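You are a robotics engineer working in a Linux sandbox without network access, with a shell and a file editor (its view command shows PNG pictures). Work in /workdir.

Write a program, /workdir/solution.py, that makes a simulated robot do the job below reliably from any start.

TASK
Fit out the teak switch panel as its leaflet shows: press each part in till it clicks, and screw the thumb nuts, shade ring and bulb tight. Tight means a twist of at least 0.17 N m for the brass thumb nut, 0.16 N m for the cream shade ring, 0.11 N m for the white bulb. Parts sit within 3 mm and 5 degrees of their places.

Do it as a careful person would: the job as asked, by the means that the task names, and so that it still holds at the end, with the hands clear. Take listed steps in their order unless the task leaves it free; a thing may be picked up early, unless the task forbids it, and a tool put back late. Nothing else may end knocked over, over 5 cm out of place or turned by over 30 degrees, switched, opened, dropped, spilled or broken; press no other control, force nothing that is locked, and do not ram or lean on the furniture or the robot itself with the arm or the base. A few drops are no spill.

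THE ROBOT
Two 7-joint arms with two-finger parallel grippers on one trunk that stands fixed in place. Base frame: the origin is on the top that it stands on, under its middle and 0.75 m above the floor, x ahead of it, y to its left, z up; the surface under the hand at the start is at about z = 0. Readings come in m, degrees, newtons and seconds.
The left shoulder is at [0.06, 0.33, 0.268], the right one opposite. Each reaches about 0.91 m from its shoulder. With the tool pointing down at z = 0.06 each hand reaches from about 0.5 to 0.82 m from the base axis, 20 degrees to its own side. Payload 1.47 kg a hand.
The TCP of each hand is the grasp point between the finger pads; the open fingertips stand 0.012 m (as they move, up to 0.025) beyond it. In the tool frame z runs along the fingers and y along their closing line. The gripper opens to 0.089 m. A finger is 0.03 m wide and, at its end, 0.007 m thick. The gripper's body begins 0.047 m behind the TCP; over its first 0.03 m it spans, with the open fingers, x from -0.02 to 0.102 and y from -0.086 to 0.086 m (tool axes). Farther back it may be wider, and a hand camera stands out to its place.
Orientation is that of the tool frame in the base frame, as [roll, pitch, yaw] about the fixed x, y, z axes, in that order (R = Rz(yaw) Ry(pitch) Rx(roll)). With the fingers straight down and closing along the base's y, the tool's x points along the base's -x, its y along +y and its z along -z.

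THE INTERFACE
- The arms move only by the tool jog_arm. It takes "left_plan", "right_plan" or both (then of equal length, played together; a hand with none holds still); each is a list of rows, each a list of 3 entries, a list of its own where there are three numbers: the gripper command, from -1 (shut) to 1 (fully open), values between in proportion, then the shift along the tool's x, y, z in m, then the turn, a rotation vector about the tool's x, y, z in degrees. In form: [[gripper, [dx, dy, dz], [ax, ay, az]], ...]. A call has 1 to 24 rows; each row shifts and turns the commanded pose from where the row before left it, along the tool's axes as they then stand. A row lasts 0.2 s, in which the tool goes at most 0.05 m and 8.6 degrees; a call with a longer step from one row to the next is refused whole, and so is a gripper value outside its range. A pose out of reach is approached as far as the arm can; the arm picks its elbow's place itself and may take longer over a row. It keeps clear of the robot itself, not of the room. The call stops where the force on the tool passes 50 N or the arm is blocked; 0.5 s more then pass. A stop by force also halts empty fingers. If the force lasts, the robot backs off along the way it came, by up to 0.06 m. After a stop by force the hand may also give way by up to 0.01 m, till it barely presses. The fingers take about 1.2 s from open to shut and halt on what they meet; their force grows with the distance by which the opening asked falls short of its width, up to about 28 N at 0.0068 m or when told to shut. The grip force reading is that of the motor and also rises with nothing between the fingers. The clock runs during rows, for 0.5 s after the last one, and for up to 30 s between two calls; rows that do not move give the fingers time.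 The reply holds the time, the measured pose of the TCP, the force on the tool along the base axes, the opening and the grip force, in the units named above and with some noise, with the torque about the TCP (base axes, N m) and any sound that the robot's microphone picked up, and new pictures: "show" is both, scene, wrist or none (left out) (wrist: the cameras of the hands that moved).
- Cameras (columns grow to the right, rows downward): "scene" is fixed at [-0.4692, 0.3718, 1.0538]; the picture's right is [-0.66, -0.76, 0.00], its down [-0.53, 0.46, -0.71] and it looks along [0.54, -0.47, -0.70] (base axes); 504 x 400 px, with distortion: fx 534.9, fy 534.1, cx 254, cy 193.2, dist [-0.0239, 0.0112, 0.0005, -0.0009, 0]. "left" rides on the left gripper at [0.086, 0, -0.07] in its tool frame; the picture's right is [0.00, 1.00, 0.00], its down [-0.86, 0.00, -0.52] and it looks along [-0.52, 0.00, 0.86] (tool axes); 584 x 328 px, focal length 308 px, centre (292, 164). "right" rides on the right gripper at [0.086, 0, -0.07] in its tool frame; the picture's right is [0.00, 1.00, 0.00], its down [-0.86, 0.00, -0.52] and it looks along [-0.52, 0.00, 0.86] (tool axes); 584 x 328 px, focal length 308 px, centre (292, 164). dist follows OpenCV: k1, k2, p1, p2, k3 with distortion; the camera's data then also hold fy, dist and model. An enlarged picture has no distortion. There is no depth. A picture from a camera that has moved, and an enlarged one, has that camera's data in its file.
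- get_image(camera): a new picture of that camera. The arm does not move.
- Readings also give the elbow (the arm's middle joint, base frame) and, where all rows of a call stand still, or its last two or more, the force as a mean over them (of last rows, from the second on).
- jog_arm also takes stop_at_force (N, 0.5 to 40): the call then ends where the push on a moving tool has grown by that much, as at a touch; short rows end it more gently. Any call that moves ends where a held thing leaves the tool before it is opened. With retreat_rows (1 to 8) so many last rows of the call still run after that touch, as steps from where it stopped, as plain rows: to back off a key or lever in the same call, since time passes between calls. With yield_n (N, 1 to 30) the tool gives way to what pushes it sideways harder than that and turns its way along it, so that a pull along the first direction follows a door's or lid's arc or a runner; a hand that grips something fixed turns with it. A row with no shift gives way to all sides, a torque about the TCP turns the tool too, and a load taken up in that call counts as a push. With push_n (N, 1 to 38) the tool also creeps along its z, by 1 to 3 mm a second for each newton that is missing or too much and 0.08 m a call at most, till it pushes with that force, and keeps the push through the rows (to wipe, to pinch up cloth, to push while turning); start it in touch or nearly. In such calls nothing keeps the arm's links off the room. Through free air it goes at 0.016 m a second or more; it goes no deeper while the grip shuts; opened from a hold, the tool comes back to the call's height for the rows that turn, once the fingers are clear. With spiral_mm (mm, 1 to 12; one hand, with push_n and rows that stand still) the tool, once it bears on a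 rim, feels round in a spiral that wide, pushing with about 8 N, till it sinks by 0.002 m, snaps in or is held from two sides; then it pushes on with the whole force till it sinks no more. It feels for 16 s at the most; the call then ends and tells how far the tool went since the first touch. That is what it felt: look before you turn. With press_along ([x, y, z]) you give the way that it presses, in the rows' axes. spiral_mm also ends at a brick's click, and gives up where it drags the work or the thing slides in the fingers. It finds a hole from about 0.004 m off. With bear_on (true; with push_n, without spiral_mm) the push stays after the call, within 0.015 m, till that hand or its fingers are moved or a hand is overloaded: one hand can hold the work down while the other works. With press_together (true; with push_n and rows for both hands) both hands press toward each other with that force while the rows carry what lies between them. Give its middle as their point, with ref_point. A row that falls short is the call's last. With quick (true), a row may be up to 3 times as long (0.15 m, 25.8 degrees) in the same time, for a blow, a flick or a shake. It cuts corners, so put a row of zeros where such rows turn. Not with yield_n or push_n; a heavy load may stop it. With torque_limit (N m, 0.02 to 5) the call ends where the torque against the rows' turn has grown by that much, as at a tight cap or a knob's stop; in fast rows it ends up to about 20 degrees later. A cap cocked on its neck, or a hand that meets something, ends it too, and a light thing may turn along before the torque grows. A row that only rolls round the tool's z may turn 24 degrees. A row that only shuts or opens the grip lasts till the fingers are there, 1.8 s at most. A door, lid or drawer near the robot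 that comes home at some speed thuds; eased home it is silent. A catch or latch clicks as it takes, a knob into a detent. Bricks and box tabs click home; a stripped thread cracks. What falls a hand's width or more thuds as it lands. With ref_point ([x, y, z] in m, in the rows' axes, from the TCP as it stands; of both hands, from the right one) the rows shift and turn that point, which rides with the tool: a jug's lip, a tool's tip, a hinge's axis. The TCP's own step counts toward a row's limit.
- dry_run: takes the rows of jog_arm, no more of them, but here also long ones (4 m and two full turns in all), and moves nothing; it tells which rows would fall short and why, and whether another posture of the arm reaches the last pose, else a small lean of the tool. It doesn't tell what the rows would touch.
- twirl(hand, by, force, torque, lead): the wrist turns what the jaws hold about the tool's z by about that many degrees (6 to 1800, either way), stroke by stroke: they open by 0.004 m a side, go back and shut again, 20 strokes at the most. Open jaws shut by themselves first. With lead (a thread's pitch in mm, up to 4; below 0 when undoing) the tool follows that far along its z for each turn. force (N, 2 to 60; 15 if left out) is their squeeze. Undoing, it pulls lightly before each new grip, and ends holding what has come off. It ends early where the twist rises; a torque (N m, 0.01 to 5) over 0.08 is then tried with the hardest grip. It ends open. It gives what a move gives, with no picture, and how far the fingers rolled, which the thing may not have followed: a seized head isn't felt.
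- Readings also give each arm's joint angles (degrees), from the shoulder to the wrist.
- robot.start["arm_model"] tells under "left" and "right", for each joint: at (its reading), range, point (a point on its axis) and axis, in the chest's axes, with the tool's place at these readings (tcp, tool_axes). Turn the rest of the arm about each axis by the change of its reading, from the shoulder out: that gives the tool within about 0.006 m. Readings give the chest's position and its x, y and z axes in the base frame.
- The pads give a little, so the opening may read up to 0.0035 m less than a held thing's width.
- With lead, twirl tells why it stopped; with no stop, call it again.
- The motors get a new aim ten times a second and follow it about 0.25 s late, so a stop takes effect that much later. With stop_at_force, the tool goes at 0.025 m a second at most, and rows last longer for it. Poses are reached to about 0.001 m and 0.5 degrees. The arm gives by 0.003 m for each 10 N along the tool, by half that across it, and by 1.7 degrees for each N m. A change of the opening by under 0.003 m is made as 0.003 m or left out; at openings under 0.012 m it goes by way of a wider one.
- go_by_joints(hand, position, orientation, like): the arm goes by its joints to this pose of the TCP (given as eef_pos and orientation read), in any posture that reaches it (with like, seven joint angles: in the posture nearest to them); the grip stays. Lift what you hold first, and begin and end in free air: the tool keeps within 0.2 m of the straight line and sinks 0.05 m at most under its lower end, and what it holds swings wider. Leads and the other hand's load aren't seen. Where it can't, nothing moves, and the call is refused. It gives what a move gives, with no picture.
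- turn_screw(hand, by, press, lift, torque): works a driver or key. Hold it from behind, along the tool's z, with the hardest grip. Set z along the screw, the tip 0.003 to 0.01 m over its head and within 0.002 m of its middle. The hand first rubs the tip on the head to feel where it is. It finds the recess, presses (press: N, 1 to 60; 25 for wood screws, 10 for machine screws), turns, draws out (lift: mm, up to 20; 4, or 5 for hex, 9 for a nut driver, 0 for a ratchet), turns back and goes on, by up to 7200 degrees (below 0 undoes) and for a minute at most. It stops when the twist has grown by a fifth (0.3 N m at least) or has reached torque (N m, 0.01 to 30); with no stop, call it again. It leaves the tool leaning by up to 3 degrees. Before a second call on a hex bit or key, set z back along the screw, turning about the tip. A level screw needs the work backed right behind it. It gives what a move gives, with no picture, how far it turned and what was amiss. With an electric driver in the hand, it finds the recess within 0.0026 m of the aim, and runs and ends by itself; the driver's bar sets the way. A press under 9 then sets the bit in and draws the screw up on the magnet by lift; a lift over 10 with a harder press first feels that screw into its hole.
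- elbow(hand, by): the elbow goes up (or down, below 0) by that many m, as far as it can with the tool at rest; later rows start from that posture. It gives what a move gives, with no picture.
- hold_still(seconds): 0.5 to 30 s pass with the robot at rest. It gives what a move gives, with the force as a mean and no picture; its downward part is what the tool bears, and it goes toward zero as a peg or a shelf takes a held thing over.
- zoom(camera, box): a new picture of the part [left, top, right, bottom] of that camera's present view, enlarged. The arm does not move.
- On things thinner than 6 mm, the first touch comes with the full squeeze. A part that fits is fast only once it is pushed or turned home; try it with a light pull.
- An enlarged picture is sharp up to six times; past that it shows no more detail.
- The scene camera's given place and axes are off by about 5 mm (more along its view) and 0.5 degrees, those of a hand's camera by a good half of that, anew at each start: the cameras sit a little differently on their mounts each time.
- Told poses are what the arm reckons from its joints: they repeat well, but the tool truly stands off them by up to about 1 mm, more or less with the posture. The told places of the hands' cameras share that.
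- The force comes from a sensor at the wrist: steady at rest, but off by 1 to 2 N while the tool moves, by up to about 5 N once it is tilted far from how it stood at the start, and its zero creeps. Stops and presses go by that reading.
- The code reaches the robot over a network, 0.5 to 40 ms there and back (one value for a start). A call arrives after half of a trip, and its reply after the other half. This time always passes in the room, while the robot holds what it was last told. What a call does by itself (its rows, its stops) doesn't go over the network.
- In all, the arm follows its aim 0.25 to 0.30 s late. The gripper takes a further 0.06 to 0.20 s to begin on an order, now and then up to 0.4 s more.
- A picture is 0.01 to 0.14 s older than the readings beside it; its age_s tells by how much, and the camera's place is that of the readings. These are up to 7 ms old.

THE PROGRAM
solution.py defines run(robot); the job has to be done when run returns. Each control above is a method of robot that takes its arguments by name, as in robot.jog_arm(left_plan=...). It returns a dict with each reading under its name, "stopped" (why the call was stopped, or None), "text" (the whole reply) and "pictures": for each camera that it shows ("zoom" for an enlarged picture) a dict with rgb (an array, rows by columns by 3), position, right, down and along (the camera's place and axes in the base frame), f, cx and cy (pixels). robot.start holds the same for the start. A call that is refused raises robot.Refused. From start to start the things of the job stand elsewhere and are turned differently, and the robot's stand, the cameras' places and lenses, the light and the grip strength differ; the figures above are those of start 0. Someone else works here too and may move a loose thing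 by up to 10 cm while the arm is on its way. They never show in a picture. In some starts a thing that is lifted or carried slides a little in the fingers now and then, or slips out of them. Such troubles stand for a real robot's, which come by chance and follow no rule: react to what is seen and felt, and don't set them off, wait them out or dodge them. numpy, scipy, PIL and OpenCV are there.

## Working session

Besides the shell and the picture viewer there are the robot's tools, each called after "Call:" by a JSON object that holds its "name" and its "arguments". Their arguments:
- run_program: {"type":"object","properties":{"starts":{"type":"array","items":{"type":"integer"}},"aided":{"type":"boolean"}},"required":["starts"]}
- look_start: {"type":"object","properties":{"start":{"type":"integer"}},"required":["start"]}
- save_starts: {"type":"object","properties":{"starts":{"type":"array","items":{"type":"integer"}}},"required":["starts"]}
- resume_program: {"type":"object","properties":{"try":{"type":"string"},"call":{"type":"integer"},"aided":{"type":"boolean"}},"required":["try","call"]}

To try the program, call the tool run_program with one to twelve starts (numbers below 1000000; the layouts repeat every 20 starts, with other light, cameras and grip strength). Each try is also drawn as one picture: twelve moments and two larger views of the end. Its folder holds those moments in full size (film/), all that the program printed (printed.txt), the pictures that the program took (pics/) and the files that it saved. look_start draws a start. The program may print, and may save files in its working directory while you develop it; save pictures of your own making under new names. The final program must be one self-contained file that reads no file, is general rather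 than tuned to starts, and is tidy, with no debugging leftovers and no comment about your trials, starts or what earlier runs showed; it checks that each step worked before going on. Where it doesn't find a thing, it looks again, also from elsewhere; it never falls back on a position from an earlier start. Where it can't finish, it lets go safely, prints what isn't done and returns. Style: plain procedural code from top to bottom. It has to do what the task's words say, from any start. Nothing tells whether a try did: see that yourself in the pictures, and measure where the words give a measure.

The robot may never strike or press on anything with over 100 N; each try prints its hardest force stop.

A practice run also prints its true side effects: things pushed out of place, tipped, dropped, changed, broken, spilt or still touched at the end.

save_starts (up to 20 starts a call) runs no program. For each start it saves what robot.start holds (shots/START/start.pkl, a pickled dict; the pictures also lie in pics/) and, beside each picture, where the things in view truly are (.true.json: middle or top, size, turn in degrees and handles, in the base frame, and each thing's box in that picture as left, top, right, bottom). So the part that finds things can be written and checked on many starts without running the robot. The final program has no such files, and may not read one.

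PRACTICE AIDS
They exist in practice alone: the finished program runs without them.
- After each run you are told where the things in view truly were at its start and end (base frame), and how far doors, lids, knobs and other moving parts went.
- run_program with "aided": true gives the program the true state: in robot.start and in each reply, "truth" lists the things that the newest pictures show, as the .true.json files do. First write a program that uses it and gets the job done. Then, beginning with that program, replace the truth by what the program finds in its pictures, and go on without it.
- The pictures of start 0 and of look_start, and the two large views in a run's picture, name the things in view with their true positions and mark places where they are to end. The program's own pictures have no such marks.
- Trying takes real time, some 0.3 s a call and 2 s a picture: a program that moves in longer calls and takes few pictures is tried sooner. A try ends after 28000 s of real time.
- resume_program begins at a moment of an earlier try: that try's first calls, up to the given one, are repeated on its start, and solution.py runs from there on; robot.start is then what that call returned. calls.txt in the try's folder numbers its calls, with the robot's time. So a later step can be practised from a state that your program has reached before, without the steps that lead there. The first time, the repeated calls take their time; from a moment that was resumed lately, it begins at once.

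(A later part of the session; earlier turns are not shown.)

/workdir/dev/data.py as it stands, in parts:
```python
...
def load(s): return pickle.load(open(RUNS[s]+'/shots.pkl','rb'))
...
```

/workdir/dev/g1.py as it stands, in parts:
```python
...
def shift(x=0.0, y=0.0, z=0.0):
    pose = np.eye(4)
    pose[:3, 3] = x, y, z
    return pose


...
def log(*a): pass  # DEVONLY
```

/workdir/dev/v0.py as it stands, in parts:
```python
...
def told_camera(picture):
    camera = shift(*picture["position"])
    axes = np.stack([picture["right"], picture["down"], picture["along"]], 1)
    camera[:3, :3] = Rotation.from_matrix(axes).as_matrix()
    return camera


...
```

```bash
cd /workdir/dev; cat d0.py
```

```text
from v0 import *

# ---------------------------------------------------------------- finding things

PAD = 170
COARSE_HEIGHT = 0.38


def coloured(view, colour):
    if colour not in view:
        view[colour] = (cv2.inRange(view["tints"], *COLOURS[colour]) > 0) & view["open"]
    return view[colour]


def coarse_maps(view, colour):
    """Nine maps (0 to 100, with a blank rim) at the scale of a picture from COARSE_HEIGHT: how clear an edge is across
    each of eight directions, and where the colour lies. Returns them with the factor by which the view was shrunk."""
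    factor = min(1.0, view["camera"][2, 3] * 308 / view["f"] / COARSE_HEIGHT)

    def shrunk(layer):
        return cv2.resize(layer.astype(np.float32), None, fx=factor, fy=factor, interpolation=cv2.INTER_AREA)

    def rimmed(layer):
        return np.pad(100 * cv2.GaussianBlur(np.where(shrunk(view["open"]) > 0.9, layer, 0.3), (0, 0), 1), PAD,
                      constant_values=30).astype(np.int16)

    if "edges" not in view:
        dx, dy = (cv2.Sobel(shrunk(view["tones"]), cv2.CV_32F, *order) / 8 for order in ((1, 0), (0, 1)))
        slopes = [np.sum((dx * np.cos(a) + dy * np.sin(a)) ** 2, 2) for a in np.arange(8) * np.pi / 8]
        view["edges"] = [rimmed(slopes[k] / (slopes[k] + 2 * slopes[k - 4] + 36)) for k in range(8)]
    if ("coarse", colour) not in view:
        view["coarse", colour] = rimmed(shrunk(coloured(view, colour)))
    return view["edges"] + [view["coarse", colour]], factor


def slide_shape(kind, pose, view, span):
    """Slides a shape by up to span pixels to where edges and colour match best. Returns the match and the pose."""
    shape = kind["shape"]
    maps, factor = coarse_maps(view, kind["colour"])
    middle = carried(pose, shape["middle"])
    size = shape["radius"] * scale_at(view, middle)
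    points, directions = seen_edges(shape, pose, view, spacing=max(3 / factor, size / 8))
    if len(points) < 8:
        return 0.0, pose
    pixels, across = edge_pixels(view, pose, points[:200], directions[:200])
    ways = np.round(np.arctan2(across[:, 1], across[:, 0]) / (np.pi / 8)).astype(int) % 8
    inner = pixels[::3] + 0.15 * (pixels_of(view, middle) - pixels[::3])
    spots = np.round((np.vstack([pixels, inner]) + 0.5) * factor - 0.5).astype(int) + PAD
    span = int(span * factor)
    stride = 1 + span // 40
    total = sum(maps[way][v - span:v + span + 1:stride, u - span:u + span + 1:stride]
                for way, (u, v) in zip([*ways, *[8] * len(inner)], spots))
    row, column = np.unravel_index(total.argmax(), total.shape)
    place = places_of(view, pixels_of(view, middle) + (np.array([column, row]) * stride - span) / factor, middle[2])
    return total.max() / len(spots) / 100, shift(*(place - middle)) @ pose


def scale_at(view, place):
    """Pixels to a metre at this place."""
    return view["f"] / max(carried(inverse(view["camera"]), place)[2], 0.01)


def shows(view, thing, margin=0):
    pixel = pixels_of(view, middle_of(thing))
    return in_picture(view, pixel, margin) and view["open"][int(pixel[1]), int(pixel[0])]


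def covered(view, things, margin):
    """Which pixels show the robot or these things; of a thing to stand on, only its holes and what rises from it."""
    mask = np.zeros(view["open"].shape, np.uint8)
    for thing in things:
        shape = thing["shape"]
        if thing["kind"] in state["decks"]:
            holes = {"bodies": [{"points": outline} for outline in shape["marks"]]}
            mask |= grown(silhouette(view, shape, thing["pose"]), 6) & coloured(view, KINDS[thing["kind"]]["colour"])
            mask |= grown(silhouette(view, holes, thing["pose"]), 2) & coloured(view, "dark")
            shape = {"bodies": shape["bodies"][1:]}
        mask |= silhouette(view, shape, thing["pose"])
    return grown(mask, margin) | ~view["open"]


def likeness(thing, views, taken):
    """How well a thing's colour fills its outline in the views and stays within it (0 to 1)."""
    kind = KINDS[thing["kind"]]
    counts = np.zeros(6)
    for view, hidden in zip(views, taken):
        outline = silhouette(view, thing["shape"], thing["pose"])
        left, top, width, height = cv2.boundingRect(outline)
        box = np.s_[max(top - 6, 0):top + height + 6, max(left - 6, 0):left + width + 6]
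        outline, free, own = outline[box], ~hidden[box], coloured(view, kind["colour"])[box]
        inner, rim = grown(outline, -1) & free, grown(outline, 5) & ~grown(outline, 1) & free
        counts += [np.count_nonzero(mask) for mask in (inner, inner & own, rim, rim & own,
                   inner & coloured(view, "blue")[box], inner & ~own & coloured(view, "table")[box])]
    inner, filled, rim, spilt, blue, bare = counts
    dotted = thing["kind"] == "fuse carrier" and thing["pose"][2, 2] > 0.9
    dots = 1 if (blue > 0.015 * inner) == dotted else 0.6
    solid = kind.get("solid", 0.8)
    gaps = 1 - min(1, 2.5 * bare / (inner + 1)) * (solid > 0.65)
    return min(1, filled / (inner + 1) / solid) * (1 - spilt / (rim + 1)) * gaps * dots


def deck_under(place):
    """The height of what there is to stand on at this place."""
    heights = [0.0]
    for thing in state["things"]:
        if thing["kind"] in state["decks"]:
            if np.all(np.abs(carried(inverse(thing["pose"]), place)[:2]) < thing["shape"]["high"][:2]):
                heights.append(thing["pose"][2, 3] + KINDS[thing["kind"]]["deck"] * MM)
    return max(heights)


def guesses_at(name, view, pixel, span):
    """The best matching poses of a kind of thing near a pixel, a few for each way it can lie."""
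    shape = KINDS[name]["shape"]
    found = []
    for rest, headings in RESTS[name]:
        height = carried(rest, shape["middle"])[2]
        deck = 0 if "deck" in KINDS[name] else deck_under(places_of(view, pixel, height + 0.01))
        spot = shift(*places_of(view, pixel, height + deck)[:2], deck)
        slid = sorted((slide_shape(KINDS[name], spot @ turn("z", angle) @ rest, view, span) for angle in headings),
                      key=lambda guess: -guess[0])
        found += slid[:2 if found else 4]
    best = max(match for match, _ in found)
    return [pose for match, pose in found if match > max(0.25, 0.75 * best)]


def rated(name, pose, views, taken, reaches=(3, 2, 1.5, 1)):
    """A thing of this kind fitted to the views from this pose on, with how sure that is."""
    kind = KINDS[name]
    thing = {"kind": name, "shape": kind["shape"], "pose": pose}
    thing["pose"], share, _ = fit_shape(kind["shape"], pose, views, (6, 6, 0, 0, 0, 8), reaches=reaches)
    thing["share"] = share  # DEV
    usual = abs(pose[2, 2] - RESTS[name][0][0][2, 2]) < 0.3 and abs(pose[2, 0]) < 0.5
    thing["sure"] = share * likeness(thing, views, taken) * (1 if usual else 0.85)
    return thing


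def blurred(mask, pixels):
    size = 2 * int(1.2 * pixels) + 1
    return cv2.blur(cv2.blur(mask.astype(np.float32), (size, size)), (size, size))


def summit(heights):
    """The pixel with the greatest value, and that value."""
    _, most, _, pixel = cv2.minMaxLoc(heights)
    return np.array(pixel, float), most


def disc(view, pixel, radius):
    return cv2.circle(np.zeros(view["open"].shape, np.uint8), (int(pixel[0]), int(pixel[1])), int(radius), 1, -1) > 0


def find_flat(name, views):
    """The board, the rack or the strip, from views that look straight down; None if it isn't there."""
    kind = KINDS[name]
    found = []
    for view in views:
        own = [other for other in views if other["hand"] == view["hand"]]
        radius = kind["shape"]["radius"] * view["f"] / view["camera"][2, 3]
        mass = blurred(coloured(view, kind["colour"]), 0.45 * radius)
        for _ in range(2):
            pixel, most = summit(mass)
            mass[disc(view, pixel, 1.2 * radius)] = 0
            pixel = np.clip(pixel, view["centre"] - [150, 20], view["centre"] + [150, 20])
            for pose in guesses_at(name, view, pixel, 150)[:2] if most > 0.3 * kind["solid"] else []:
                found.append(rated(name, pose, own, [~other["open"] for other in own]))
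    best = max(found, key=lambda thing: thing["sure"], default=None)
    return best if best and best["sure"] > 0.35 else None


def identify(pixel, views, taken):
    """What part lies round a pixel of the first view, with the other likely guesses; None if it is like no part."""
    view = views[0]
    scale = scale_at(view, places_of(view, pixel, 0.02))
    guesses = []
    for name in PARTS:
        kind = KINDS[name]
        radius = kind["shape"]["radius"] * scale
        mass = blurred(coloured(view, kind["colour"]) & ~taken[0], 0.45 * radius)
        peak, most = summit(mass * disc(view, pixel, 0.8 * radius))
        for pose in guesses_at(name, view, peak, int(0.9 * radius)) if most > 0.3 * kind.get("solid", 1) else []:
            guess = rated(name, pose, views, taken)
            if silhouette(view, kind["shape"], guess["pose"])[disc(view, pixel, 3)].any():
                guesses.append(guess)
    guesses.sort(key=lambda guess: -guess["sure"])
    if not guesses or guesses[0]["sure"] < 0.25:
        return None
    return dict(guesses[0], guesses=[guess for guess in guesses if guess["sure"] > 0.6 * guesses[0]["sure"]])


def find_parts(views, zone):
    """Adds to the known things the parts that these views from above show in a zone of the table's cells."""
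    taken = [covered(view, state["things"], 3) for view in views]
    left, merits = [], []
    for view, hidden in zip(views, taken):
        rows, columns = np.indices(hidden.shape)
        places = places_of(view, np.dstack([columns, rows]), 0.0)
        cells = (places[..., 1::-1] - CELLS[0, 0, 1::-1]) / CELL
        inside = cv2.remap(zone.astype(np.uint8), cells.astype(np.float32), None, cv2.INTER_NEAREST) > 0
        left.append(np.any([coloured(view, KINDS[name]["colour"]) for name in PARTS], 0) & inside & ~hidden)
        room = cv2.distanceTransform(np.pad(view["open"], 1).astype(np.uint8), cv2.DIST_L2, 3)[1:-1, 1:-1]
        steep = view["camera"][2, 3] / np.linalg.norm(places - view["camera"][:3, 3], axis=2)
        merits.append((np.minimum(room + 10, 45) * steep).astype(np.float32))
    for _ in range(120):
        masses = [blurred(mask, 0.005 * view["f"] / view["camera"][2, 3]) for view, mask in zip(views, left)]
        peaks = [summit(np.where(mass > 0.5, mass * merit, 0)) for mass, merit in zip(masses, merits)]
        first = int(np.argmax([most for _, most in peaks]))
        pixel, most = peaks[first]
        if most == 0:
            break
        place = places_of(views[first], pixel, 0.015)
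        own = [first] + [k for k, view in enumerate(views) if k != first and view["hand"] == views[first]["hand"]
                         and in_picture(view, pixels_of(view, place))]
        thing = identify(pixel, [views[k] for k in own], [taken[k] for k in own])
        log("SPOT", place, thing and (thing["kind"], round(thing["sure"], 2)))  # DEV
        if thing and all(np.linalg.norm(middle_of(thing) - middle_of(other)) > 0.017 for other in loose_parts()):
            state["things"].append(thing)
        for k, view in enumerate(views):
            left[k] &= ~disc(view, pixels_of(view, place), 0.012 * scale_at(view, place))
            if thing:
                outline = silhouette(view, thing["shape"], thing["pose"])
                left[k] &= ~grown(outline, 4)
                taken[k] |= grown(outline, 1)


# ---------------------------------------------------------------- a map of the table

CELL = 0.003
CELLS = np.stack(np.meshgrid(np.arange(-0.03, 0.66, CELL), np.arange(-1.1, 0.8, CELL), [0.0], indexing="ij"), -1)[:, :, 0]


def from_above(view, mask):
    """A mask of a view, laid on the cells of the table's plane."""
    return cv2.remap(mask.astype(np.uint8), pixels_of(view, CELLS).astype(np.float32), None, cv2.INTER_NEAREST) > 0


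def seen_as(colour, views):
    return np.any([from_above(view, coloured(view, colour)) for view in views], 0)


def patches(mask, least):
    """The cell places of each connected patch of at least that area (m2)."""
    _, labels = cv2.connectedComponents(mask.astype(np.uint8))
    return [CELLS[labels == k] for k in np.flatnonzero(np.bincount(labels.ravel()) * CELL ** 2 > least) if k > 0]


def clutter(points, name):
    return {"kind": name, "shape": make_shape([points]), "pose": np.eye(4)}


def table_top(bare):
    """The cells that belong to the table: it ends to the right where no more wood is seen."""
    wooden = np.convolve(bare.mean(0) > 0.2, np.ones(25), "same") > 24.5
    return np.broadcast_to(np.arange(len(wooden)) >= wooden.argmax() - 12, bare.shape)


def find_stands(sheets):
    """The leaflets on their sloping stands: wide white patches that rise from the far side of the table."""
    stands = []
    for places in patches(grown(grown(sheets & (CELLS[..., 0] > 0.35), 2), -2), 0.006):
        rows, counts = np.unique(places[:, 0], return_counts=True)
        front = rows[np.argmax(counts > 0.5 * np.percentile(counts, 70))] - CELL
        low, high = places[places[:, 0] > front + 0.12, 1].min(initial=9), places[places[:, 0] > front + 0.12, 1].max(initial=-9)
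        if high - low > 0.03:
            stands.append(clutter(np.array([[front + x, y, z] for y in (low, high)
                                            for x, z in ((0, 0), (0, 0.01), (0.145, 0.26), (0.25, 0))]), "stand"))
    return stands


def footprint(thing):
    """The table's cells under a thing."""
    corners = (carried(thing["pose"], thing["shape"]["points"])[:, 1::-1] - CELLS[0, 0, 1::-1]) / CELL
    return cv2.fillConvexPoly(np.zeros(CELLS.shape[:2], np.uint8), cv2.convexHull(corners.round().astype(np.int32)), 1) > 0


def near_cells(place, radius):
    return np.linalg.norm(CELLS[..., :2] - place[:2], axis=2) < radius


def free_spots(thing, towards):
    """Places on bare table, well apart, where a part could be set down, each with a cost."""
    free = state["bare"] & state["top"] & (CELLS[..., 0] > 0.1) & (CELLS[..., 0] < 0.56)
    free = grown(grown(free, 1), -1)
    for other in state["things"]:
        free &= ~footprint(other) if other is not thing else True
    room = cv2.distanceTransform(np.pad(free, 1).astype(np.uint8), cv2.DIST_L2, 3)[1:-1, 1:-1] * CELL
    room -= thing["shape"]["radius"]
    awkward = np.min([np.abs(np.linalg.norm(CELLS[..., :2] - SHOULDER[hand][:2], axis=2) - 0.36) for hand in HANDS], 0)
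    cost = 3 * np.exp(-room / 0.025) + (awkward / 0.15) ** 2 + 2 * np.linalg.norm(CELLS[..., :2] - towards[:2], axis=2)
    cost[room < 0.008] = np.inf
    spots = []
    while len(spots) < 12 and np.isfinite(cost.min()):
        cell = np.unravel_index(cost.argmin(), cost.shape)
        spots.append((CELLS[cell], cost[cell]))
        cost[near_cells(CELLS[cell], 0.08)] = np.inf
    return spots
```

```bash
cd /workdir; grep -n -B9 "SETBACK white module" runs/021_start1/log.txt | cut -c1-260 | head -24; echo; grep -n -B14 "SETBACK fuse carrier the arm can't" runs/021_start1/log.txt | cut -c1-260 | head -18
```

```text
269-PLAN white module left seat True c2.3 w46 o62 s0/0 a0 [0.451 0.373 0.022] [0.218 0.044 0.015]
270-  t222 jog l 324.7 383.2 360.9 | 180.0 -0.3 11.5 F -0.2 -0.1 0.4 T 0.01 -0.03 0.00 g 0.0887 0.1 q -17 -40 4 130 2 90 -3   
271-  t223 go_ l 325.0 384.0 359.7 | 180.0 -0.2 11.4 F -0.2 0.0 0.2 T 0.01 -0.02 0.01 g 0.0887 0.1 q -12 -40 0 130 0 90 -0   
272-  t225 jog l 450.7 372.9 117.5 | -179.8 -0.1 56.7 F -0.1 0.1 0.4 T -0.01 -0.01 0.00 g 0.0621 0.0 q -19 -5 13 142 1 43 50   
273-SHOT 26
274-HOVER white module sure 0.75 share 0.77 [-0.218 -0.733  0.   ] 0.2
275-  t226 jog l 453.7 370.8 75.1 | 179.8 0.2 56.2 F -0.4 0.1 0.3 T -0.01 -0.05 0.01 g 0.0621 0.0 q -19 2 13 144 -0 35 50   
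276-  t227 jog l 453.8 370.9 75.5 | 179.7 0.1 56.2 F -0.3 0.0 0.4 T 0.01 -0.04 0.01 g 0.0621 0.1 q -19 2 13 144 -0 35 50   
277-SETTLE 0.003111069678722445 0.41544515146803923
278:SETBACK white module the arm was stopped over a part
--
366-SPOT [0.049 0.048 0.015] ('charger', 0.62)
367-LOOK white module [ 0.093 -0.01   0.022] [('white module', 0.91, 1.0, [0.0, 1.0, -0.0], [])]
368-PLAN white module left seat True c2.8 w46 o62 s12/12 a0 [ 0.093 -0.009  0.022] [ 0.216 -0.014  0.015]
369-  t305 jog l 105.9 -3.3 119.7 | 180.0 11.9 25.5 F 0.0 0.0 0.5 T 0.02 -0.01 0.01 g 0.0621 0.0 q 68 -18 9 155 22 42 86   
370-SHOT 38
371-HOVER white module sure 0.54 share 0.79 [-0.393 -0.942  0.   ] 0.0
372-  t306 jog l 99.8 -10.1 77.7 | -179.9 12.0 25.4 F 0.3 -0.2 0.4 T 0.04 0.04 -0.01 g 0.0621 0.1 q 69 -9 11 156 25 33 84   
373-  t307 jog l 99.7 -9.8 77.4 | 179.9 12.0 25.4 F -0.2 0.1 0.5 T 0.01 -0.04 0.01 g 0.0621 0.0 q 69 -9 11 156 25 32 83   
374-SETTLE 0.0030260693720261813 0.20216154525244603
375:SETBACK white module the arm was stopped over a part

675-  t878 jog l 273.0 393.2 91.2 | -179.8 11.7 49.3 F 0.3 -0.3 0.8 T 0.07 0.06 -0.01 g 0.0316 0.1 q -20 -29 -2 167 6 52 24   
676-  t879 jog l 273.0 393.5 91.5 | -179.9 11.6 49.4 F 0.2 -0.1 0.9 T 0.05 0.05 -0.01 g 0.0316 0.1 q -20 -29 -2 167 6 52 24   
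677-SETTLE 0.0028864674007411956 0.41293186532444826
678-  t881 jog l 265.6 389.2 60.8 | 179.8 12.0 49.3 F -0.2 -0.1 1.0 T 0.06 -0.01 0.00 g 0.0316 0.1 q -19 -24 -2 170 7 45 23 {'stop_at_force': 5}  
679-  t882 jog l 265.7 389.3 60.7 | 179.8 12.0 49.3 F -0.1 -0.1 1.0 T 0.07 -0.01 0.00 g 0.0157 28.2 q -19 -24 -2 170 7 45 23   
680-  t884 jog l 265.6 388.8 110.3 | 179.8 12.0 49.3 F 0.2 -0.1 0.0 T 0.05 0.04 -0.01 g 0.0157 27.7 q -20 -34 -2 167 6 58 25   
681-  t886 jog l 305.1 116.3 123.7 | 179.9 12.0 -2.4 F -0.1 0.1 0.0 T 0.00 0.00 0.00 g 0.0157 27.9 q 13 -12 24 146 14 56 24   
682-SHOT 78
683-HELD fuse carrier [ 0.77  1.24 -0.29] [ 0.  -0.4 -0. ] 0.61 1
684-BOARD [-0.56 -1.19  0.04] 0.87
685-LINE [ -0.164  -1.878 -24.346] 0.41
686-  t888 jog l 305.0 114.4 99.2 | 179.9 11.5 -2.3 F 0.0 0.1 0.0 T 0.00 0.00 0.00 g 0.0157 27.7 q 13 -9 25 148 13 51 25   
687-  t889 jog l 305.1 114.5 99.4 | 179.9 11.5 -2.3 F 0.1 0.0 0.2 T 0.01 0.01 0.00 g 0.0157 27.9 q 13 -9 25 148 13 51 25   
688-SETTLE 0.003182028432127818 0.1941032737935896
689:SETBACK fuse carrier the arm can't get to the seat
--
709-  t908 jog l 399.9 321.4 88.9 | 179.9 0.2 -89.5 F -0.4 0.1 0.5 T -0.01 -0.02 0.00 g 0.0316 0.3 q 8 -10 -6 154 -2 36 -86   
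710-  t908 jog l 400.3 321.3 88.5 | 180.0 0.2 -89.5 F 0.0 0.1 0.7 T -0.01 0.03 0.00 g 0.0316 0.0 q 8 -10 -6 154 -2 36 -86   
```

```bash
cd /workdir/dev; cat > /tmp/a.py <<'E'
import pickle,numpy as np,re,sys
np.set_printoptions(precision=4,suppress=True,linewidth=200)
from g1 import *
for s in (0,1):
    S,ex=pickle.load(open(f'../runs/021_start{s}/shots.pkl','rb'))
    print(s,{h:ex['told mount'][h][:3,3] for h in ex['told mount']})
    last={}
    n=0
    for l in open(f'../runs/021_start{s}/log.txt'):
        m=re.match(r'  t\d+ \w+ (\w) (\S+) (\S+) (\S+) \| (\S+) (\S+) (\S+)',l)
        if m: last[m[1]]=np.array(m.groups()[1:],float)
        m=re.match(r'SHOT (\d+)',l)
        if m and int(m[1])%9==0:
            sh=S[int(m[1])]; p=last[sh['hand'][0]]
            print(m[1],sh['hand'],(sh['tool'][:3,:3].T@(sh['tool'][:3,3]*1000-p[:3])).round(1))
E
PYTHONPATH=. python3 /tmp/a.py; python3 - <<'E'
import pickle
s=pickle.load(open('/workdir/shots/1/start.pkl','rb'))
for h in ('left','right'):
    print(s[h+'_eef_pos'],s[h+'_orientation'],{k:v for k,v in s['pictures'][h].items() if k!='rgb'})
E
```

```text
[0.335, 0.2018, 0.3471] [179.9, 0.0, 179.9] {'position': array([0.2478, 0.2031, 0.4178]), 'right': array([-1.0e-04,  1.0e+00,  2.6e-03]), 'down': array([ 0.856 , -0.0012,  0.5171]), 'along': array([ 0.5171,  0.0022, -0.856 ]), 'f': 307.8, 'cx': 292.0, 'cy': 164.0, 'age_s': 0.027}
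[0.4484, -0.115, 0.264] [180.0, 0.0, -180.0] {'position': array([ 0.361 , -0.114 ,  0.3345]), 'right': array([-1.4e-03,  1.0e+00,  5.0e-04]), 'down': array([0.8556, 0.001 , 0.5176]), 'along': array([ 0.5176,  0.0011, -0.8556]), 'f': 307.8, 'cx': 292.0, 'cy': 164.0, 'age_s': 0.042}Traceback (most recent call last):
  File "/tmp/a.py", line 3, in <module>
    from g1 import *
  File "/workdir/dev/g1.py", line 5, in <module>
    import cv2
ModuleNotFoundError: No module named 'cv2'
```

```bash
cd /workdir/dev; which -a python3 python; python3 -c "import cv2;print(cv2.__version__)"; echo $PYTHONPATH; cp /tmp/a.py a.py; python3 a.py
```

```text
/bin/python3
/bin/python
4.12.0
0 {'left': array([ 0.0868, -0.001 , -0.0708]), 'right': array([ 0.0868, -0.0011, -0.0701])}
0 left [0.6 1.4 0.7]
9 right [-0.8  2.  -0.2]
18 left [0.7 1.5 0.4]
27 right [-1.3  0.8  0.4]
36 right [-0.4  1.9 -0.3]
45 right [ 0.4  1.3 -0.6]
54 right [-1.3  0.6  0.3]
63 right [ 0.5  1.5 -0.1]
72 right [0.2 2.2 0.2]
81 right [-1.4  0.7 -0.3]
90 right [-0.4  2.  -0. ]
99 right [-0.4  1.9 -0.3]
108 right [0.4 0.4 0.2]
1 {'left': array([ 0.0872,  0.0013, -0.0707]), 'right': array([ 0.0874,  0.001 , -0.0705])}
0 left [-1.7 -0.7 -0.8]
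9 right [-1.  -2.4  0.1]
18 left [-2.5 -0.8  0.1]
27 left [ 0.3 -2.9  0.4]
36 left [-2.7 -0.6  0.1]
45 left [-2.4 -0.6  0.1]
54 left [-1.7 -0.6 -0.5]
63 left [-2.3 -0.7 -0.3]
72 left [-2.4 -0.5 -0.2]
81 left [-2.1 -0.5 -0.5]
90 left [-1.9 -1.7 -1. ]
99 right [-0.4 -2.4  0.4]
108 right [ 0.  -2.1  0.2]
117 right [-0.5  0.   0.2]
126 right [-2.  -0.9 -0.3]
135 right [ 0.6 -1.5  0.8]
144 right [-1.5 -2.6 -0. ]
153 right [-1.9 -1.6  0. ]
162 left [ 0.7 -2.2  0.8]
171 right [-0.7 -2.3  0.4]
180 left [-2.1 -2.  -0.9]
189 left [ 0.6 -2.2  0.6]
198 right [-1.6 -0.  -0.6]
207 left [ 0.6 -2.4  0.4]
216 left [ 0.6 -2.7  0.4]
225 left [-0.6 -2.9  0. ]
234 right [-1.8 -0.2 -0.7]
243 left [-0.7 -2.8 -0.3]
252 left [-1.4 -2.4 -0.2]
261 right [ 0.4 -2.   0.4]
```

```bash
cd /workdir/dev; cat > a.py <<'E'
import pickle,numpy as np,re,sys
np.set_printoptions(precision=4,suppress=True,linewidth=200)
from l0 import *
nom=shift(0.086,0,-0.07); 
a=np.radians(31.1); nom[:3,:3]=np.array([[0,1,0],[-np.cos(a),0,-np.sin(a)],[-np.sin(a),0,np.cos(a)]]).T
for s in (0,1):
    S,ex=pickle.load(open(f'../runs/021_start{s}/shots.pkl','rb'))
    last={}
    for l in open(f'../runs/021_start{s}/log.txt'):
        m=re.match(r'  t\d+ \w+ (\w) (\S+) (\S+) (\S+) \| (\S+) (\S+) (\S+)',l)
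        if m: last[m[1]]=np.array(m.groups()[1:],float)
        m=re.match(r'SHOT (\d+)',l)
        if m and int(m[1])%9==0:
            sh=S[int(m[1])]; p=last[sh['hand'][0]]
            T=shift(*p[:3]/1000); T[:3,:3]=Rotation.from_euler('xyz',p[3:],degrees=True).as_matrix()
            C=told_camera(sh); N=T@nom
            print(m[1],sh['hand'],p[3:],'base',((C[:3,3]-N[:3,3])*1000).round(1),'tool',(T[:3,:3].T@(C[:3,3]-N[:3,3])*1000).round(1),'rot base',np.degrees(Rotation.from_matrix(C[:3,:3]@N[:3,:3].T).as_rotvec()).round(2), 'rot cam',np.degrees(Rotation.from_matrix(N[:3,:3].T@C[:3,:3]).as_rotvec()).round(2))
E
python3 a.py
```

```text
0 left [-179.8  -30.9  -90.1] base [-0.6 -1.2  0.8] tool [ 1.4  0.6 -0.1] rot base [ 0.1  -0.07 -0.05] rot cam [-0.1  -0.07  0.05]
9 right [179.9 -15.9   0. ] base [-0.3 -1.   0.5] tool [-0.2  1.  -0.6] rot base [ 0.06 -0.04 -0.02] rot cam [ 0.04 -0.06  0.  ]
18 left [-179.9  -13.3  -90.2] base [-0.7 -1.4  0.7] tool [ 1.5  0.7 -0.4] rot base [ 0.11 -0.1  -0.01] rot cam [-0.11 -0.1  -0.02]
27 right [179.7  22.   74. ] base [-0.4 -0.6  0.1] tool [-0.6 -0.2  0.1] rot base [-0.03 -0.08 -0.05] rot cam [-0.01  0.01  0.1 ]
36 right [-179.9  -31.1    0.3] base [-0.1 -0.9  0.6] tool [ 0.3  0.9 -0.6] rot base [-0.01  0.   -0.05] rot cam [-0.    0.01  0.05]
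45 right [179.8  12.7 -90.1] base [-0.5 -1.3  0.5] tool [ 1.2  0.5 -0.8] rot base [ 0.07 -0.11 -0.09] rot cam [-0.07 -0.14 -0.01]
54 right [179.9  22.3  90. ] base [-0.4 -0.6  0.3] tool [-0.7 -0.4 -0. ] rot base [ 0.04 -0.04 -0.05] rot cam [ 0.04 -0.01  0.06]
63 right [180.    0.2 -89.3] base [-0.6 -1.2  0.4] tool [ 1.2  0.6 -0.4] rot base [ 0.01 -0.1  -0.02] rot cam [-0.01 -0.1  -0.03]
72 right [-179.8  -30.8  -19.9] base [ 0.1 -1.3  0.5] tool [ 0.8  1.2 -0.2] rot base [ 0.03 -0.05  0.01] rot cam [ 0.04 -0.04 -0.01]
81 right [179.6   0.2  89.6] base [-0.3 -0.7  0.6] tool [-0.7 -0.3 -0.6] rot base [ 0.   -0.05 -0.06] rot cam [0.   0.01 0.08]
90 right [-180.    -1.7  -31. ] base [-0.3 -1.1  0.3] tool [ 0.3  1.1 -0.3] rot base [ 0.09 -0.02 -0.07] rot cam [-0.03 -0.11  0.02]
99 right [-179.9    0.5  -31. ] base [-0.3 -1.   0.6] tool [ 0.3  1.  -0.6] rot base [ 0.07 -0.04 -0.03] rot cam [-0.   -0.09 -0.02]
108 right [ 179.9  -39.9 -149.2] base [-0.6 -1.1  0.7] tool [ 1.3 -0.7  0.1] rot base [ 0.06 -0.14  0.  ] rot cam [-0.16 -0.02  0.  ]
0 left [-180.   -31.2  -90. ] base [-0.8  1.   1. ] tool [-0.4  0.8 -1.4] rot base [ 0.13 -0.02  0.06] rot cam [-0.13 -0.02 -0.06]
9 right [180.  -16.1  39.8] base [-0.8  1.1  0.6] tool [ 0.3 -1.4 -0.5] rot base [0.02 0.   0.09] rot cam [ 0.01  0.01 -0.09]
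18 left [179.9  12.1 -91.7] base [-0.5  1.1  0.8] tool [-1.2  0.5 -0.5] rot base [ 0.06 -0.04  0.1 ] rot cam [-0.06  0.04 -0.1 ]
27 left [179.8 -30.8  60.1] base [-0.7  1.6  1. ] tool [ 1.4 -1.4 -0.4] rot base [0.05 0.04 0.14] rot cam [ 0.02 -0.05 -0.14]
36 left [179.7  13.  -92.4] base [-0.8  1.3  0.8] tool [-1.4  0.9 -0.5] rot base [ 0.1  -0.01  0.04] rot cam [-0.1   0.02 -0.03]
45 left [-179.9   12.   -90.3] base [-0.7  1.   0.7] tool [-1.1  0.7 -0.5] rot base [0.1  0.04 0.1 ] rot cam [-0.1   0.09 -0.04]
54 left [-179.8  -22.1  -92.2] base [-0.8  0.8  0.9] tool [-0.4  0.8 -1.1] rot base [ 0.11 -0.02  0.08] rot cam [-0.11 -0.   -0.08]
63 left [-179.9    0.3  -91.9] base [-0.6  1.1  1.1] tool [-1.1  0.6 -1. ] rot base [0.03 0.01 0.06] rot cam [-0.03  0.04 -0.04]
72 left [179.7  -0.8 -91.9] base [-0.8  1.2  0.8] tool [-1.1  0.9 -0.8] rot base [0.07 0.03 0.04] rot cam [-0.06  0.05 -0.02]
81 left [-180.    -0.3  -90.1] base [-0.9  0.8  1.2] tool [-0.8  0.9 -1.2] rot base [ 0.08 -0.02  0.12] rot cam [-0.08  0.04 -0.11]
90 left [179.8 -31.  -59.7] base [-0.5  1.3  1.1] tool [-0.6 -0.2 -1.7] rot base [0.09 0.02 0.1 ] rot cam [-0.08 -0.03 -0.1 ]
99 right [179.6 -30.8  59.9] base [-0.7  1.2  0.6] tool [ 0.9 -1.2 -0.2] rot base [0.02 0.02 0.12] rot cam [ 0.   -0.03 -0.12]
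108 right [179.9 -12.   87.9] base [-1.   1.3  0.6] tool [ 1.3 -1.1 -0.4] rot base [-0.01  0.    0.09] rot cam [-0.01  0.03 -0.08]
117 right [-179.5  -31.  -160.5] base [-1.   0.8  0.7] tool [ 0.9  1.1 -0.3] rot base [ 0.05 -0.05  0.07] rot cam [-0.07  0.03 -0.07]
126 right [180.  -31.  -60.1] base [-0.7  0.8  0.4] tool [-0.6  0.2 -0.9] rot base [0.07 0.   0.08] rot cam [-0.06 -0.03 -0.08]
135 right [179.9 -30.7 119.6] base [-1.2  1.2  0.8] tool [ 1.9 -0.5  0.2] rot base [0.05 0.01 0.13] rot cam [ 0.05  0.01 -0.13]
144 right [-179.7    0.3   27.1] base [-1.   1.3  0.7] tool [-0.3 -1.6 -0.6] rot base [ 0.03 -0.01  0.1 ] rot cam [ 0.02  0.04 -0.1 ]
153 right [-180.    -0.2   -3.5] base [-0.5  0.6  0.5] tool [-0.5 -0.6 -0.5] rot base [0.02 0.06 0.12] rot cam [-0.06  0.05 -0.11]
162 left [-180.   -31.4  100. ] base [-1.   1.5  0.8] tool [ 1.9 -0.7  0.2] rot base [-0.04 -0.02  0.02] rot cam [-0.05  0.01 -0.02]
171 right [180.  -30.8  59.9] base [-0.8  1.   0.5] tool [ 0.7 -1.2 -0.2] rot base [-0.01  0.03  0.04] rot cam [-0.02 -0.02 -0.04]
180 left [-179.9  -31.1  -39.9] base [-0.8  1.3  0.8] tool [-0.8 -0.5 -1.5] rot base [0.12 0.06 0.16] rot cam [-0.12 -0.05 -0.16]
189 left [179.9 -31.2  80. ] base [-0.6  1.6  1. ] tool [ 1.8 -0.8 -0. ] rot base [-0.04 -0.02  0.06] rot cam [-0.04  0.02 -0.06]
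198 right [180.  -31.  -90.1] base [-1.   0.7  0.8] tool [-0.2  1.  -1. ] rot base [0.11 0.03 0.01] rot cam [-0.11  0.03 -0.01]
207 left [179.9 -31.   80.2] base [-0.7  1.5  1.2] tool [ 1.8 -0.9 -0.4] rot base [-0.02 -0.01  0.04] rot cam [-0.02  0.01 -0.04]
216 left [-180.   -30.9   79.9] base [-0.9  1.5  1.2] tool [ 1.8 -1.2 -0.3] rot base [-0.03  0.06  0.1 ] rot cam [-0.04 -0.06 -0.1 ]
225 left [-180.   -30.9   20.1] base [-0.3  1.4  0.9] tool [ 0.6 -1.4 -0.7] rot base [0.01 0.04 0.08] rot cam [-0.03 -0.02 -0.08]
234 right [-179.9  -31.   -90.2] base [-0.9  1.   0.8] tool [-0.4  0.9 -1.2] rot base [ 0.08 -0.03  0.15] rot cam [-0.08 -0.03 -0.15]
243 left [180.  -30.9  20. ] base [-0.6  1.2  1.1] tool [ 0.4 -1.3 -1. ] rot base [0.06 0.03 0.1 ] rot cam [-0.01 -0.06 -0.1 ]
252 left [-179.9  -30.7   -0.1] base [-0.7  0.9  0.7] tool [-0.3 -0.9 -1. ] rot base [0.07 0.01 0.11] rot cam [-0.01 -0.07 -0.11]
261 right [180.  -31.   99.8] base [-1.2  1.2  1.1] tool [ 1.7 -1.  -0.2] rot base [-0.   -0.05  0.06] rot cam [-0.01  0.05 -0.06]
```

```bash
cd /workdir; grep -n -B5 "stopped on its way" runs/021_start[01]/log.txt | cut -d: -f2- | cut -c1-330; echo; awk '/===== \(.knob/,0' runs/021_start1/log.txt | grep -v SPOT | cut -c1-250 | sed -n 1,75p
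```

```text
runs/021_start0/log.txt-189-PLAN white module right seat True c4.6 w46 o62 s22/22 a0 [ 0.118 -0.205  0.022] [ 0.229 -0.264  0.015]
runs/021_start0/log.txt-190-  t130 jog l 441.9 488.4 265.2 | 172.1 -6.5 13.6 F 0.3 -0.1 -0.1 T 0.01 0.07 0.00 g 0.0887 0.0 q -15 -16 -11 129 7 63 -15   
runs/021_start0/log.txt-191-  t133 jog l 161.7 676.2 282.4 | 179.8 -0.2 90.0 F -0.2 0.0 0.0 T 0.00 0.00 0.01 g 0.0887 0.0 q -46 -25 -23 130 -10 73 26   
runs/021_start0/log.txt-192-  t134 jog l 161.7 676.2 282.3 | 179.7 -0.2 90.0 F 0.1 0.0 -0.1 T 0.00 0.05 0.00 g 0.0887 0.0 q -46 -25 -23 130 -10 73 26   
runs/021_start0/log.txt-193-SETTLE 0.003378591612926715 0.3605550008181719
194:SETBACK white module the arm was stopped on its way
--
runs/021_start1/log.txt-950-  t1148 jog r 172.5 -311.2 79.8 | 180.0 22.1 -1.3 F 0.4 0.0 0.3 T 0.01 0.01 0.00 g 0.0505 27.4 q 1 -45 5 177 6 69 2   
runs/021_start1/log.txt-951-  t1153 jog r 401.7 245.8 63.3 | -179.6 21.9 149.8 F 0.1 0.3 0.3 T -0.03 0.03 -0.02 g 0.0505 27.1 q 51 56 26 65 -46 73 -64   
runs/021_start1/log.txt-952-  t1154 jog r 401.7 245.9 63.7 | -179.6 21.9 149.7 F 0.4 0.7 0.8 T -0.05 0.07 -0.04 g 0.0505 26.2 q 51 56 26 65 -46 73 -64   
runs/021_start1/log.txt-953-  t1155 jog r 401.7 245.8 63.6 | -179.6 21.9 149.7 F 0.4 0.6 0.6 T -0.05 0.07 -0.03 g 0.0505 26.5 q 51 56 26 65 -46 73 -64   
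runs/021_start1/log.txt-954-SETTLE 0.003452338551321215 0.5913636721467957
955:SETBACK shade ring the arm was stopped on its way

===== ('knob', (134, -45, 45.5)) 1535 119
  t1538 jog r 516.7 -394.6 130.2 | -179.9 -31.1 -80.0 F 0.7 0.7 1.2 T 0.01 0.08 -0.06 g 0.0887 0.1 q -33 7 37 131 -48 51 117   
SHOT 147
LOOK knob [ 0.521 -0.432  0.01 ] [('knob', 0.93, 1.0, [-0.0, -1.0, 0.0], [])]
PLAN knob right seat True c1.9 w27 o43 s0/0 a0 [ 0.521 -0.433  0.01 ] [ 0.209 -0.148  0.046]
  t1544 jog r 327.6 -367.8 359.6 | -179.7 -0.1 -7.7 F 0.7 0.4 0.5 T -0.04 0.07 0.00 g 0.0887 0.0 q -9 -40 1 130 1 90 -1   
  t1544 go_ r 327.8 -367.9 359.6 | -179.8 0.0 -8.2 F 0.6 0.3 0.4 T -0.03 0.05 0.00 g 0.0887 0.0 q -8 -40 -0 130 0 90 0   
  t1547 jog r 521.0 -433.1 103.7 | -179.9 0.3 -0.3 F 0.5 0.4 0.6 T -0.05 0.04 0.00 g 0.0435 0.0 q -8 11 -5 126 1 44 -13   
SHOT 148
HOVER knob sure 0.77 share 0.80 [-0.175 -0.417  0.   ] 0.8
  t1548 jog r 522.4 -436.1 60.5 | -179.9 -0.3 0.7 F 0.7 0.4 0.7 T -0.04 0.07 0.00 g 0.0435 0.0 q -8 16 -5 128 2 36 -15   
  t1549 jog r 522.4 -436.2 60.8 | -179.9 -0.4 0.7 F 0.5 0.3 0.6 T -0.03 0.03 0.00 g 0.0435 0.1 q -8 16 -5 128 2 36 -15   
SETTLE 0.0029053324006657025 0.4149342555344419
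  t1551 jog r 521.0 -433.9 29.1 | 179.6 0.2 0.7 F 0.5 0.3 0.5 T -0.03 0.04 0.00 g 0.0435 0.0 q -8 20 -4 128 2 32 -15 {'stop_at_force': 5}  
  t1552 jog r 521.1 -434.1 29.1 | 179.6 0.2 0.6 F 0.5 0.4 0.6 T -0.05 0.04 0.00 g 0.0281 27.9 q -8 20 -4 128 2 32 -15   
  t1554 jog r 520.9 -434.1 79.1 | 179.6 0.2 0.6 F 0.6 0.4 0.4 T -0.05 0.05 0.00 g 0.0281 27.9 q -8 14 -5 127 1 40 -14   
  t1558 jog r 207.9 -148.5 114.8 | 179.7 0.2 -3.3 F 0.6 0.3 0.5 T -0.04 0.05 0.00 g 0.0281 28.3 q 27 -45 28 170 24 54 36   
SHOT 149
HELD knob [0.94 1.3  0.59] [-0.   0.3 -0. ] 0.66 1
BOARD [-0.78  0.09  0.15] 0.77
LINE [  1.453  -0.483 -21.812] 0.27
  t1560 jog r 210.2 -149.8 93.2 | 179.7 0.2 -3.3 F 0.5 0.5 0.5 T -0.06 0.05 0.01 g 0.0281 28.1 q 26 -40 30 172 26 48 35   
  t1561 jog r 210.3 -149.7 93.4 | 179.7 0.2 -3.3 F 0.5 0.3 0.5 T -0.03 0.05 0.00 g 0.0281 27.7 q 26 -40 30 172 26 48 35   
SETTLE 0.003883219692173842 0.3321194213676106
SETBACK knob the arm can't get to the seat
  t1562 jog r 210.3 -149.7 93.4 | 179.7 0.2 -3.3 F 0.5 0.4 0.4 T -0.05 0.05 0.01 g 0.0281 28.1 q 26 -40 30 172 26 48 35   
  t1563 jog r 209.8 -149.3 133.0 | 179.7 0.2 -3.3 F 0.6 0.4 0.3 T -0.04 0.05 0.00 g 0.0281 27.8 q 26 -47 27 168 23 58 36   
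  t1567 jog r 398.5 241.6 65.6 | 179.8 0.1 90.2 F 0.6 0.4 0.5 T -0.04 0.05 0.00 g 0.0281 27.8 q 39 53 32 71 -29 63 -17   
  t1568 jog r 398.4 241.7 66.0 | 179.8 0.1 90.2 F 0.6 0.5 0.4 T -0.06 0.05 0.00 g 0.0281 28.0 q 39 53 32 71 -29 63 -17   
SETTLE 0.0032182477741062683 0.32368886666744817
  t1570 jog r 398.4 241.7 65.9 | 179.8 0.1 90.2 F 0.5 0.5 0.5 T -0.06 0.03 0.00 g 0.0281 27.7 q 39 53 32 71 -29 63 -17   
  t1571 jog r 399.2 241.5 96.3 | 179.8 0.0 90.2 F 0.3 0.3 0.3 T -0.03 0.02 0.00 g 0.0281 27.2 q 39 51 33 70 -27 66 -17   
  t1576 jog r 401.8 242.2 63.9 | 179.9 0.5 -30.1 F 0.6 0.4 0.3 T -0.04 0.06 0.01 g 0.0281 28.4 q 47 51 18 71 -16 61 97   
SHOT 150
HELD knob [ 0.02  0.14 -0.03] [ 0.  -0.7 -0. ] 0.69 1
  t1577 jog r 403.7 241.0 41.5 | 179.9 -0.6 -30.0 F 0.5 0.4 0.3 T -0.05 0.04 0.00 g 0.0281 28.2 q 48 53 17 71 -17 58 98   
  t1578 jog r 403.7 241.2 42.0 | 179.9 -0.6 -30.0 F 0.4 0.3 0.4 T -0.03 0.02 0.00 g 0.0281 28.0 q 48 53 17 71 -17 58 98   
SETTLE 0.0026064808077009088 0.19475583128107976
  t1580 jog r 402.0 242.2 29.2 | -179.7 -0.3 -30.0 F 0.3 0.2 1.2 T -0.04 0.05 0.00 g 0.0281 27.6 q 48 54 17 72 -17 56 98 {'stop_at_force': 3} STOP 
  t1581 jog r 402.0 242.2 29.1 | -179.7 -0.3 -30.0 F 0.6 0.4 0.6 T -0.05 0.06 0.01 g 0.0348 0.0 q 48 54 17 72 -17 56 98   
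  t1582 jog r 401.6 242.2 89.7 | -179.7 -0.3 -30.0 F 0.7 0.4 0.5 T -0.04 0.06 0.00 g 0.0348 0.0 q 48 48 18 71 -15 63 97   
  t1585 jog r 365.4 229.2 130.5 | 179.9 -31.0 20.3 F 0.4 0.7 0.4 T -0.09 0.04 -0.04 g 0.0884 0.0 q 55 27 12 104 -50 36 83   
SHOT 151
LOOK knob [0.402 0.241 0.01 ] [('knob', 0.94, 1.0, [-0.0, 2.0, 0.0], [])]
PLAN knob right seat True c1.9 w27 o43 s0/0 a0 [0.402 0.243 0.01 ] [ 0.208 -0.148  0.046]
  t1589 jog r 401.7 242.9 104.3 | 180.0 0.4 60.2 F 0.5 0.3 0.6 T -0.03 0.04 0.00 g 0.0435 0.0 q 41 51 30 68 -25 68 11   
SHOT 152
HOVER knob sure 0.81 share 0.84 [ 0.509 -0.249  0.   ] 0.3
  t1590 jog r 403.6 241.4 59.8 | -179.8 -0.1 60.2 F 0.9 0.8 -0.1 T -0.10 0.10 0.01 g 0.0435 0.0 q 41 54 29 71 -26 62 12   
  t1591 jog r 404.0 241.8 60.7 | -179.8 -0.2 60.2 F 0.6 0.4 0.5 T -0.06 0.05 0.00 g 0.0435 0.0 q 41 54 29 71 -26 62 12   
SETTLE 0.0020542427371939604 0.28459528823249897
  t1593 jog r 402.3 242.5 29.0 | -180.0 0.2 60.2 F 0.5 0.3 0.4 T -0.02 0.04 0.00 g 0.0435 0.1 q 41 57 30 70 -29 60 13 {'stop_at_force': 5}  
  t1594 jog r 402.1 242.4 28.9 | 179.9 0.2 60.2 F 0.6 0.3 0.7 T -0.03 0.06 0.01 g 0.0281 27.8 q 41 57 30 70 -29 60 13   
  t1595 jog r 402.3 243.1 79.1 | -180.0 0.2 60.2 F 0.4 0.4 0.4 T -0.06 0.03 0.01 g 0.0281 27.7 q 40 53 31 69 -27 65 12   
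  t1599 jog r 207.1 -147.2 115.9 | -180.0 -0.2 -3.5 F 0.2 -0.1 0.8 T 0.02 0.01 0.00 g 0.0281 28.0 q 27 -45 28 170 24 54 36   
SHOT 153
HELD knob [-4.44  0.48  5.01] [-0.  1. -0.] 0.58 31
BOARD [-0.42 -0.02  0.11] 0.72
LINE [  7.823  -2.71  -18.666] 1.32
  t1601 jog r 215.1 -150.2 97.1 | 179.8 1.1 -2.8 F 0.6 0.4 0.6 T -0.05 0.05 0.01 g 0.0281 28.1 q 26 -39 28 171 24 48 34   
  t1602 jog r 215.1 -150.2 97.2 | 179.8 1.1 -2.8 F 0.5 0.4 0.5 T -0.04 0.03 0.01 g 0.0281 27.9 q 26 -39 28 171 24 48 34   
SETTLE 0.0028207052329501277 0.33577449141917587
SHOT 154
HELD knob [ 0.53  0.18 -0.37] [-0.   0.6 -0. ] 0.63 1
BOARD [ 0.08 -0.02 -0.18] 0.68
LINE [-0.799  0.187 -0.312] 0.71
  t1604 jog r 215.1 -149.9 85.6 | 179.8 1.7 -3.3 F 0.5 0.1 1.2 T -0.05 0.04 0.01 g 0.0281 27.8 q 25 -36 29 171 25 46 34 {'stop_at_force': 7.0} STOP 
  t1606 jog r 215.6 -149.3 85.7 | 179.8 1.6 -3.3 F -1.1 -3.1 13.5 T -0.15 0.15 0.03 g 0.0281 28.1 q 25 -36 29 171 25 45 34 {'push_n': 12}  
LOW [ 3.099 -1.421  6.907]
  t1608 jog r 218.1 -149.2 81.4 | 179.8 1.4 -3.3 F 2.8 -7.2 20.0 T -0.24 0.12 0.07 g 0.0281 27.7 q 25 -35 29 171 25 44 34 {'push_n': 22}  
  t1609 jog r 217.9 -147.9 75.5 | 179.9 1.3 -3.2 F -2.2 -8.9 31.8 T -0.30 0.14 0.10 g 0.0273 27.7 q 25 -33 30 172 26 42 34 {'push_n': 32}  
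PRESSED [ 5.399 -0.021 -3.293] 0
  t1611 jog r 218.1 -147.9 75.4 | 179.9 1.3 -3.2 F 0.5 0.3 0.5 T -0.04 0.03 0.01 g 0.0351 0.0 q 25 -33 30 172 26 42 34   
  t1612 jog r 215.2 -150.6 123.1 | 179.9 1.8 -3.2 F 0.4 0.3 0.3 T -0.02 0.02 0.00 g 0.0351 0.1 q 25 -44 26 168 23 56 34   
  t1614 jog r 215.3 -150.6 123.1 | 179.9 1.8 -3.2 F 0.4 0.2 0.4 T -0.02 0.03 0.00 g 0.0351 0.0 q 25 -44 26 168 23 56 34   
```

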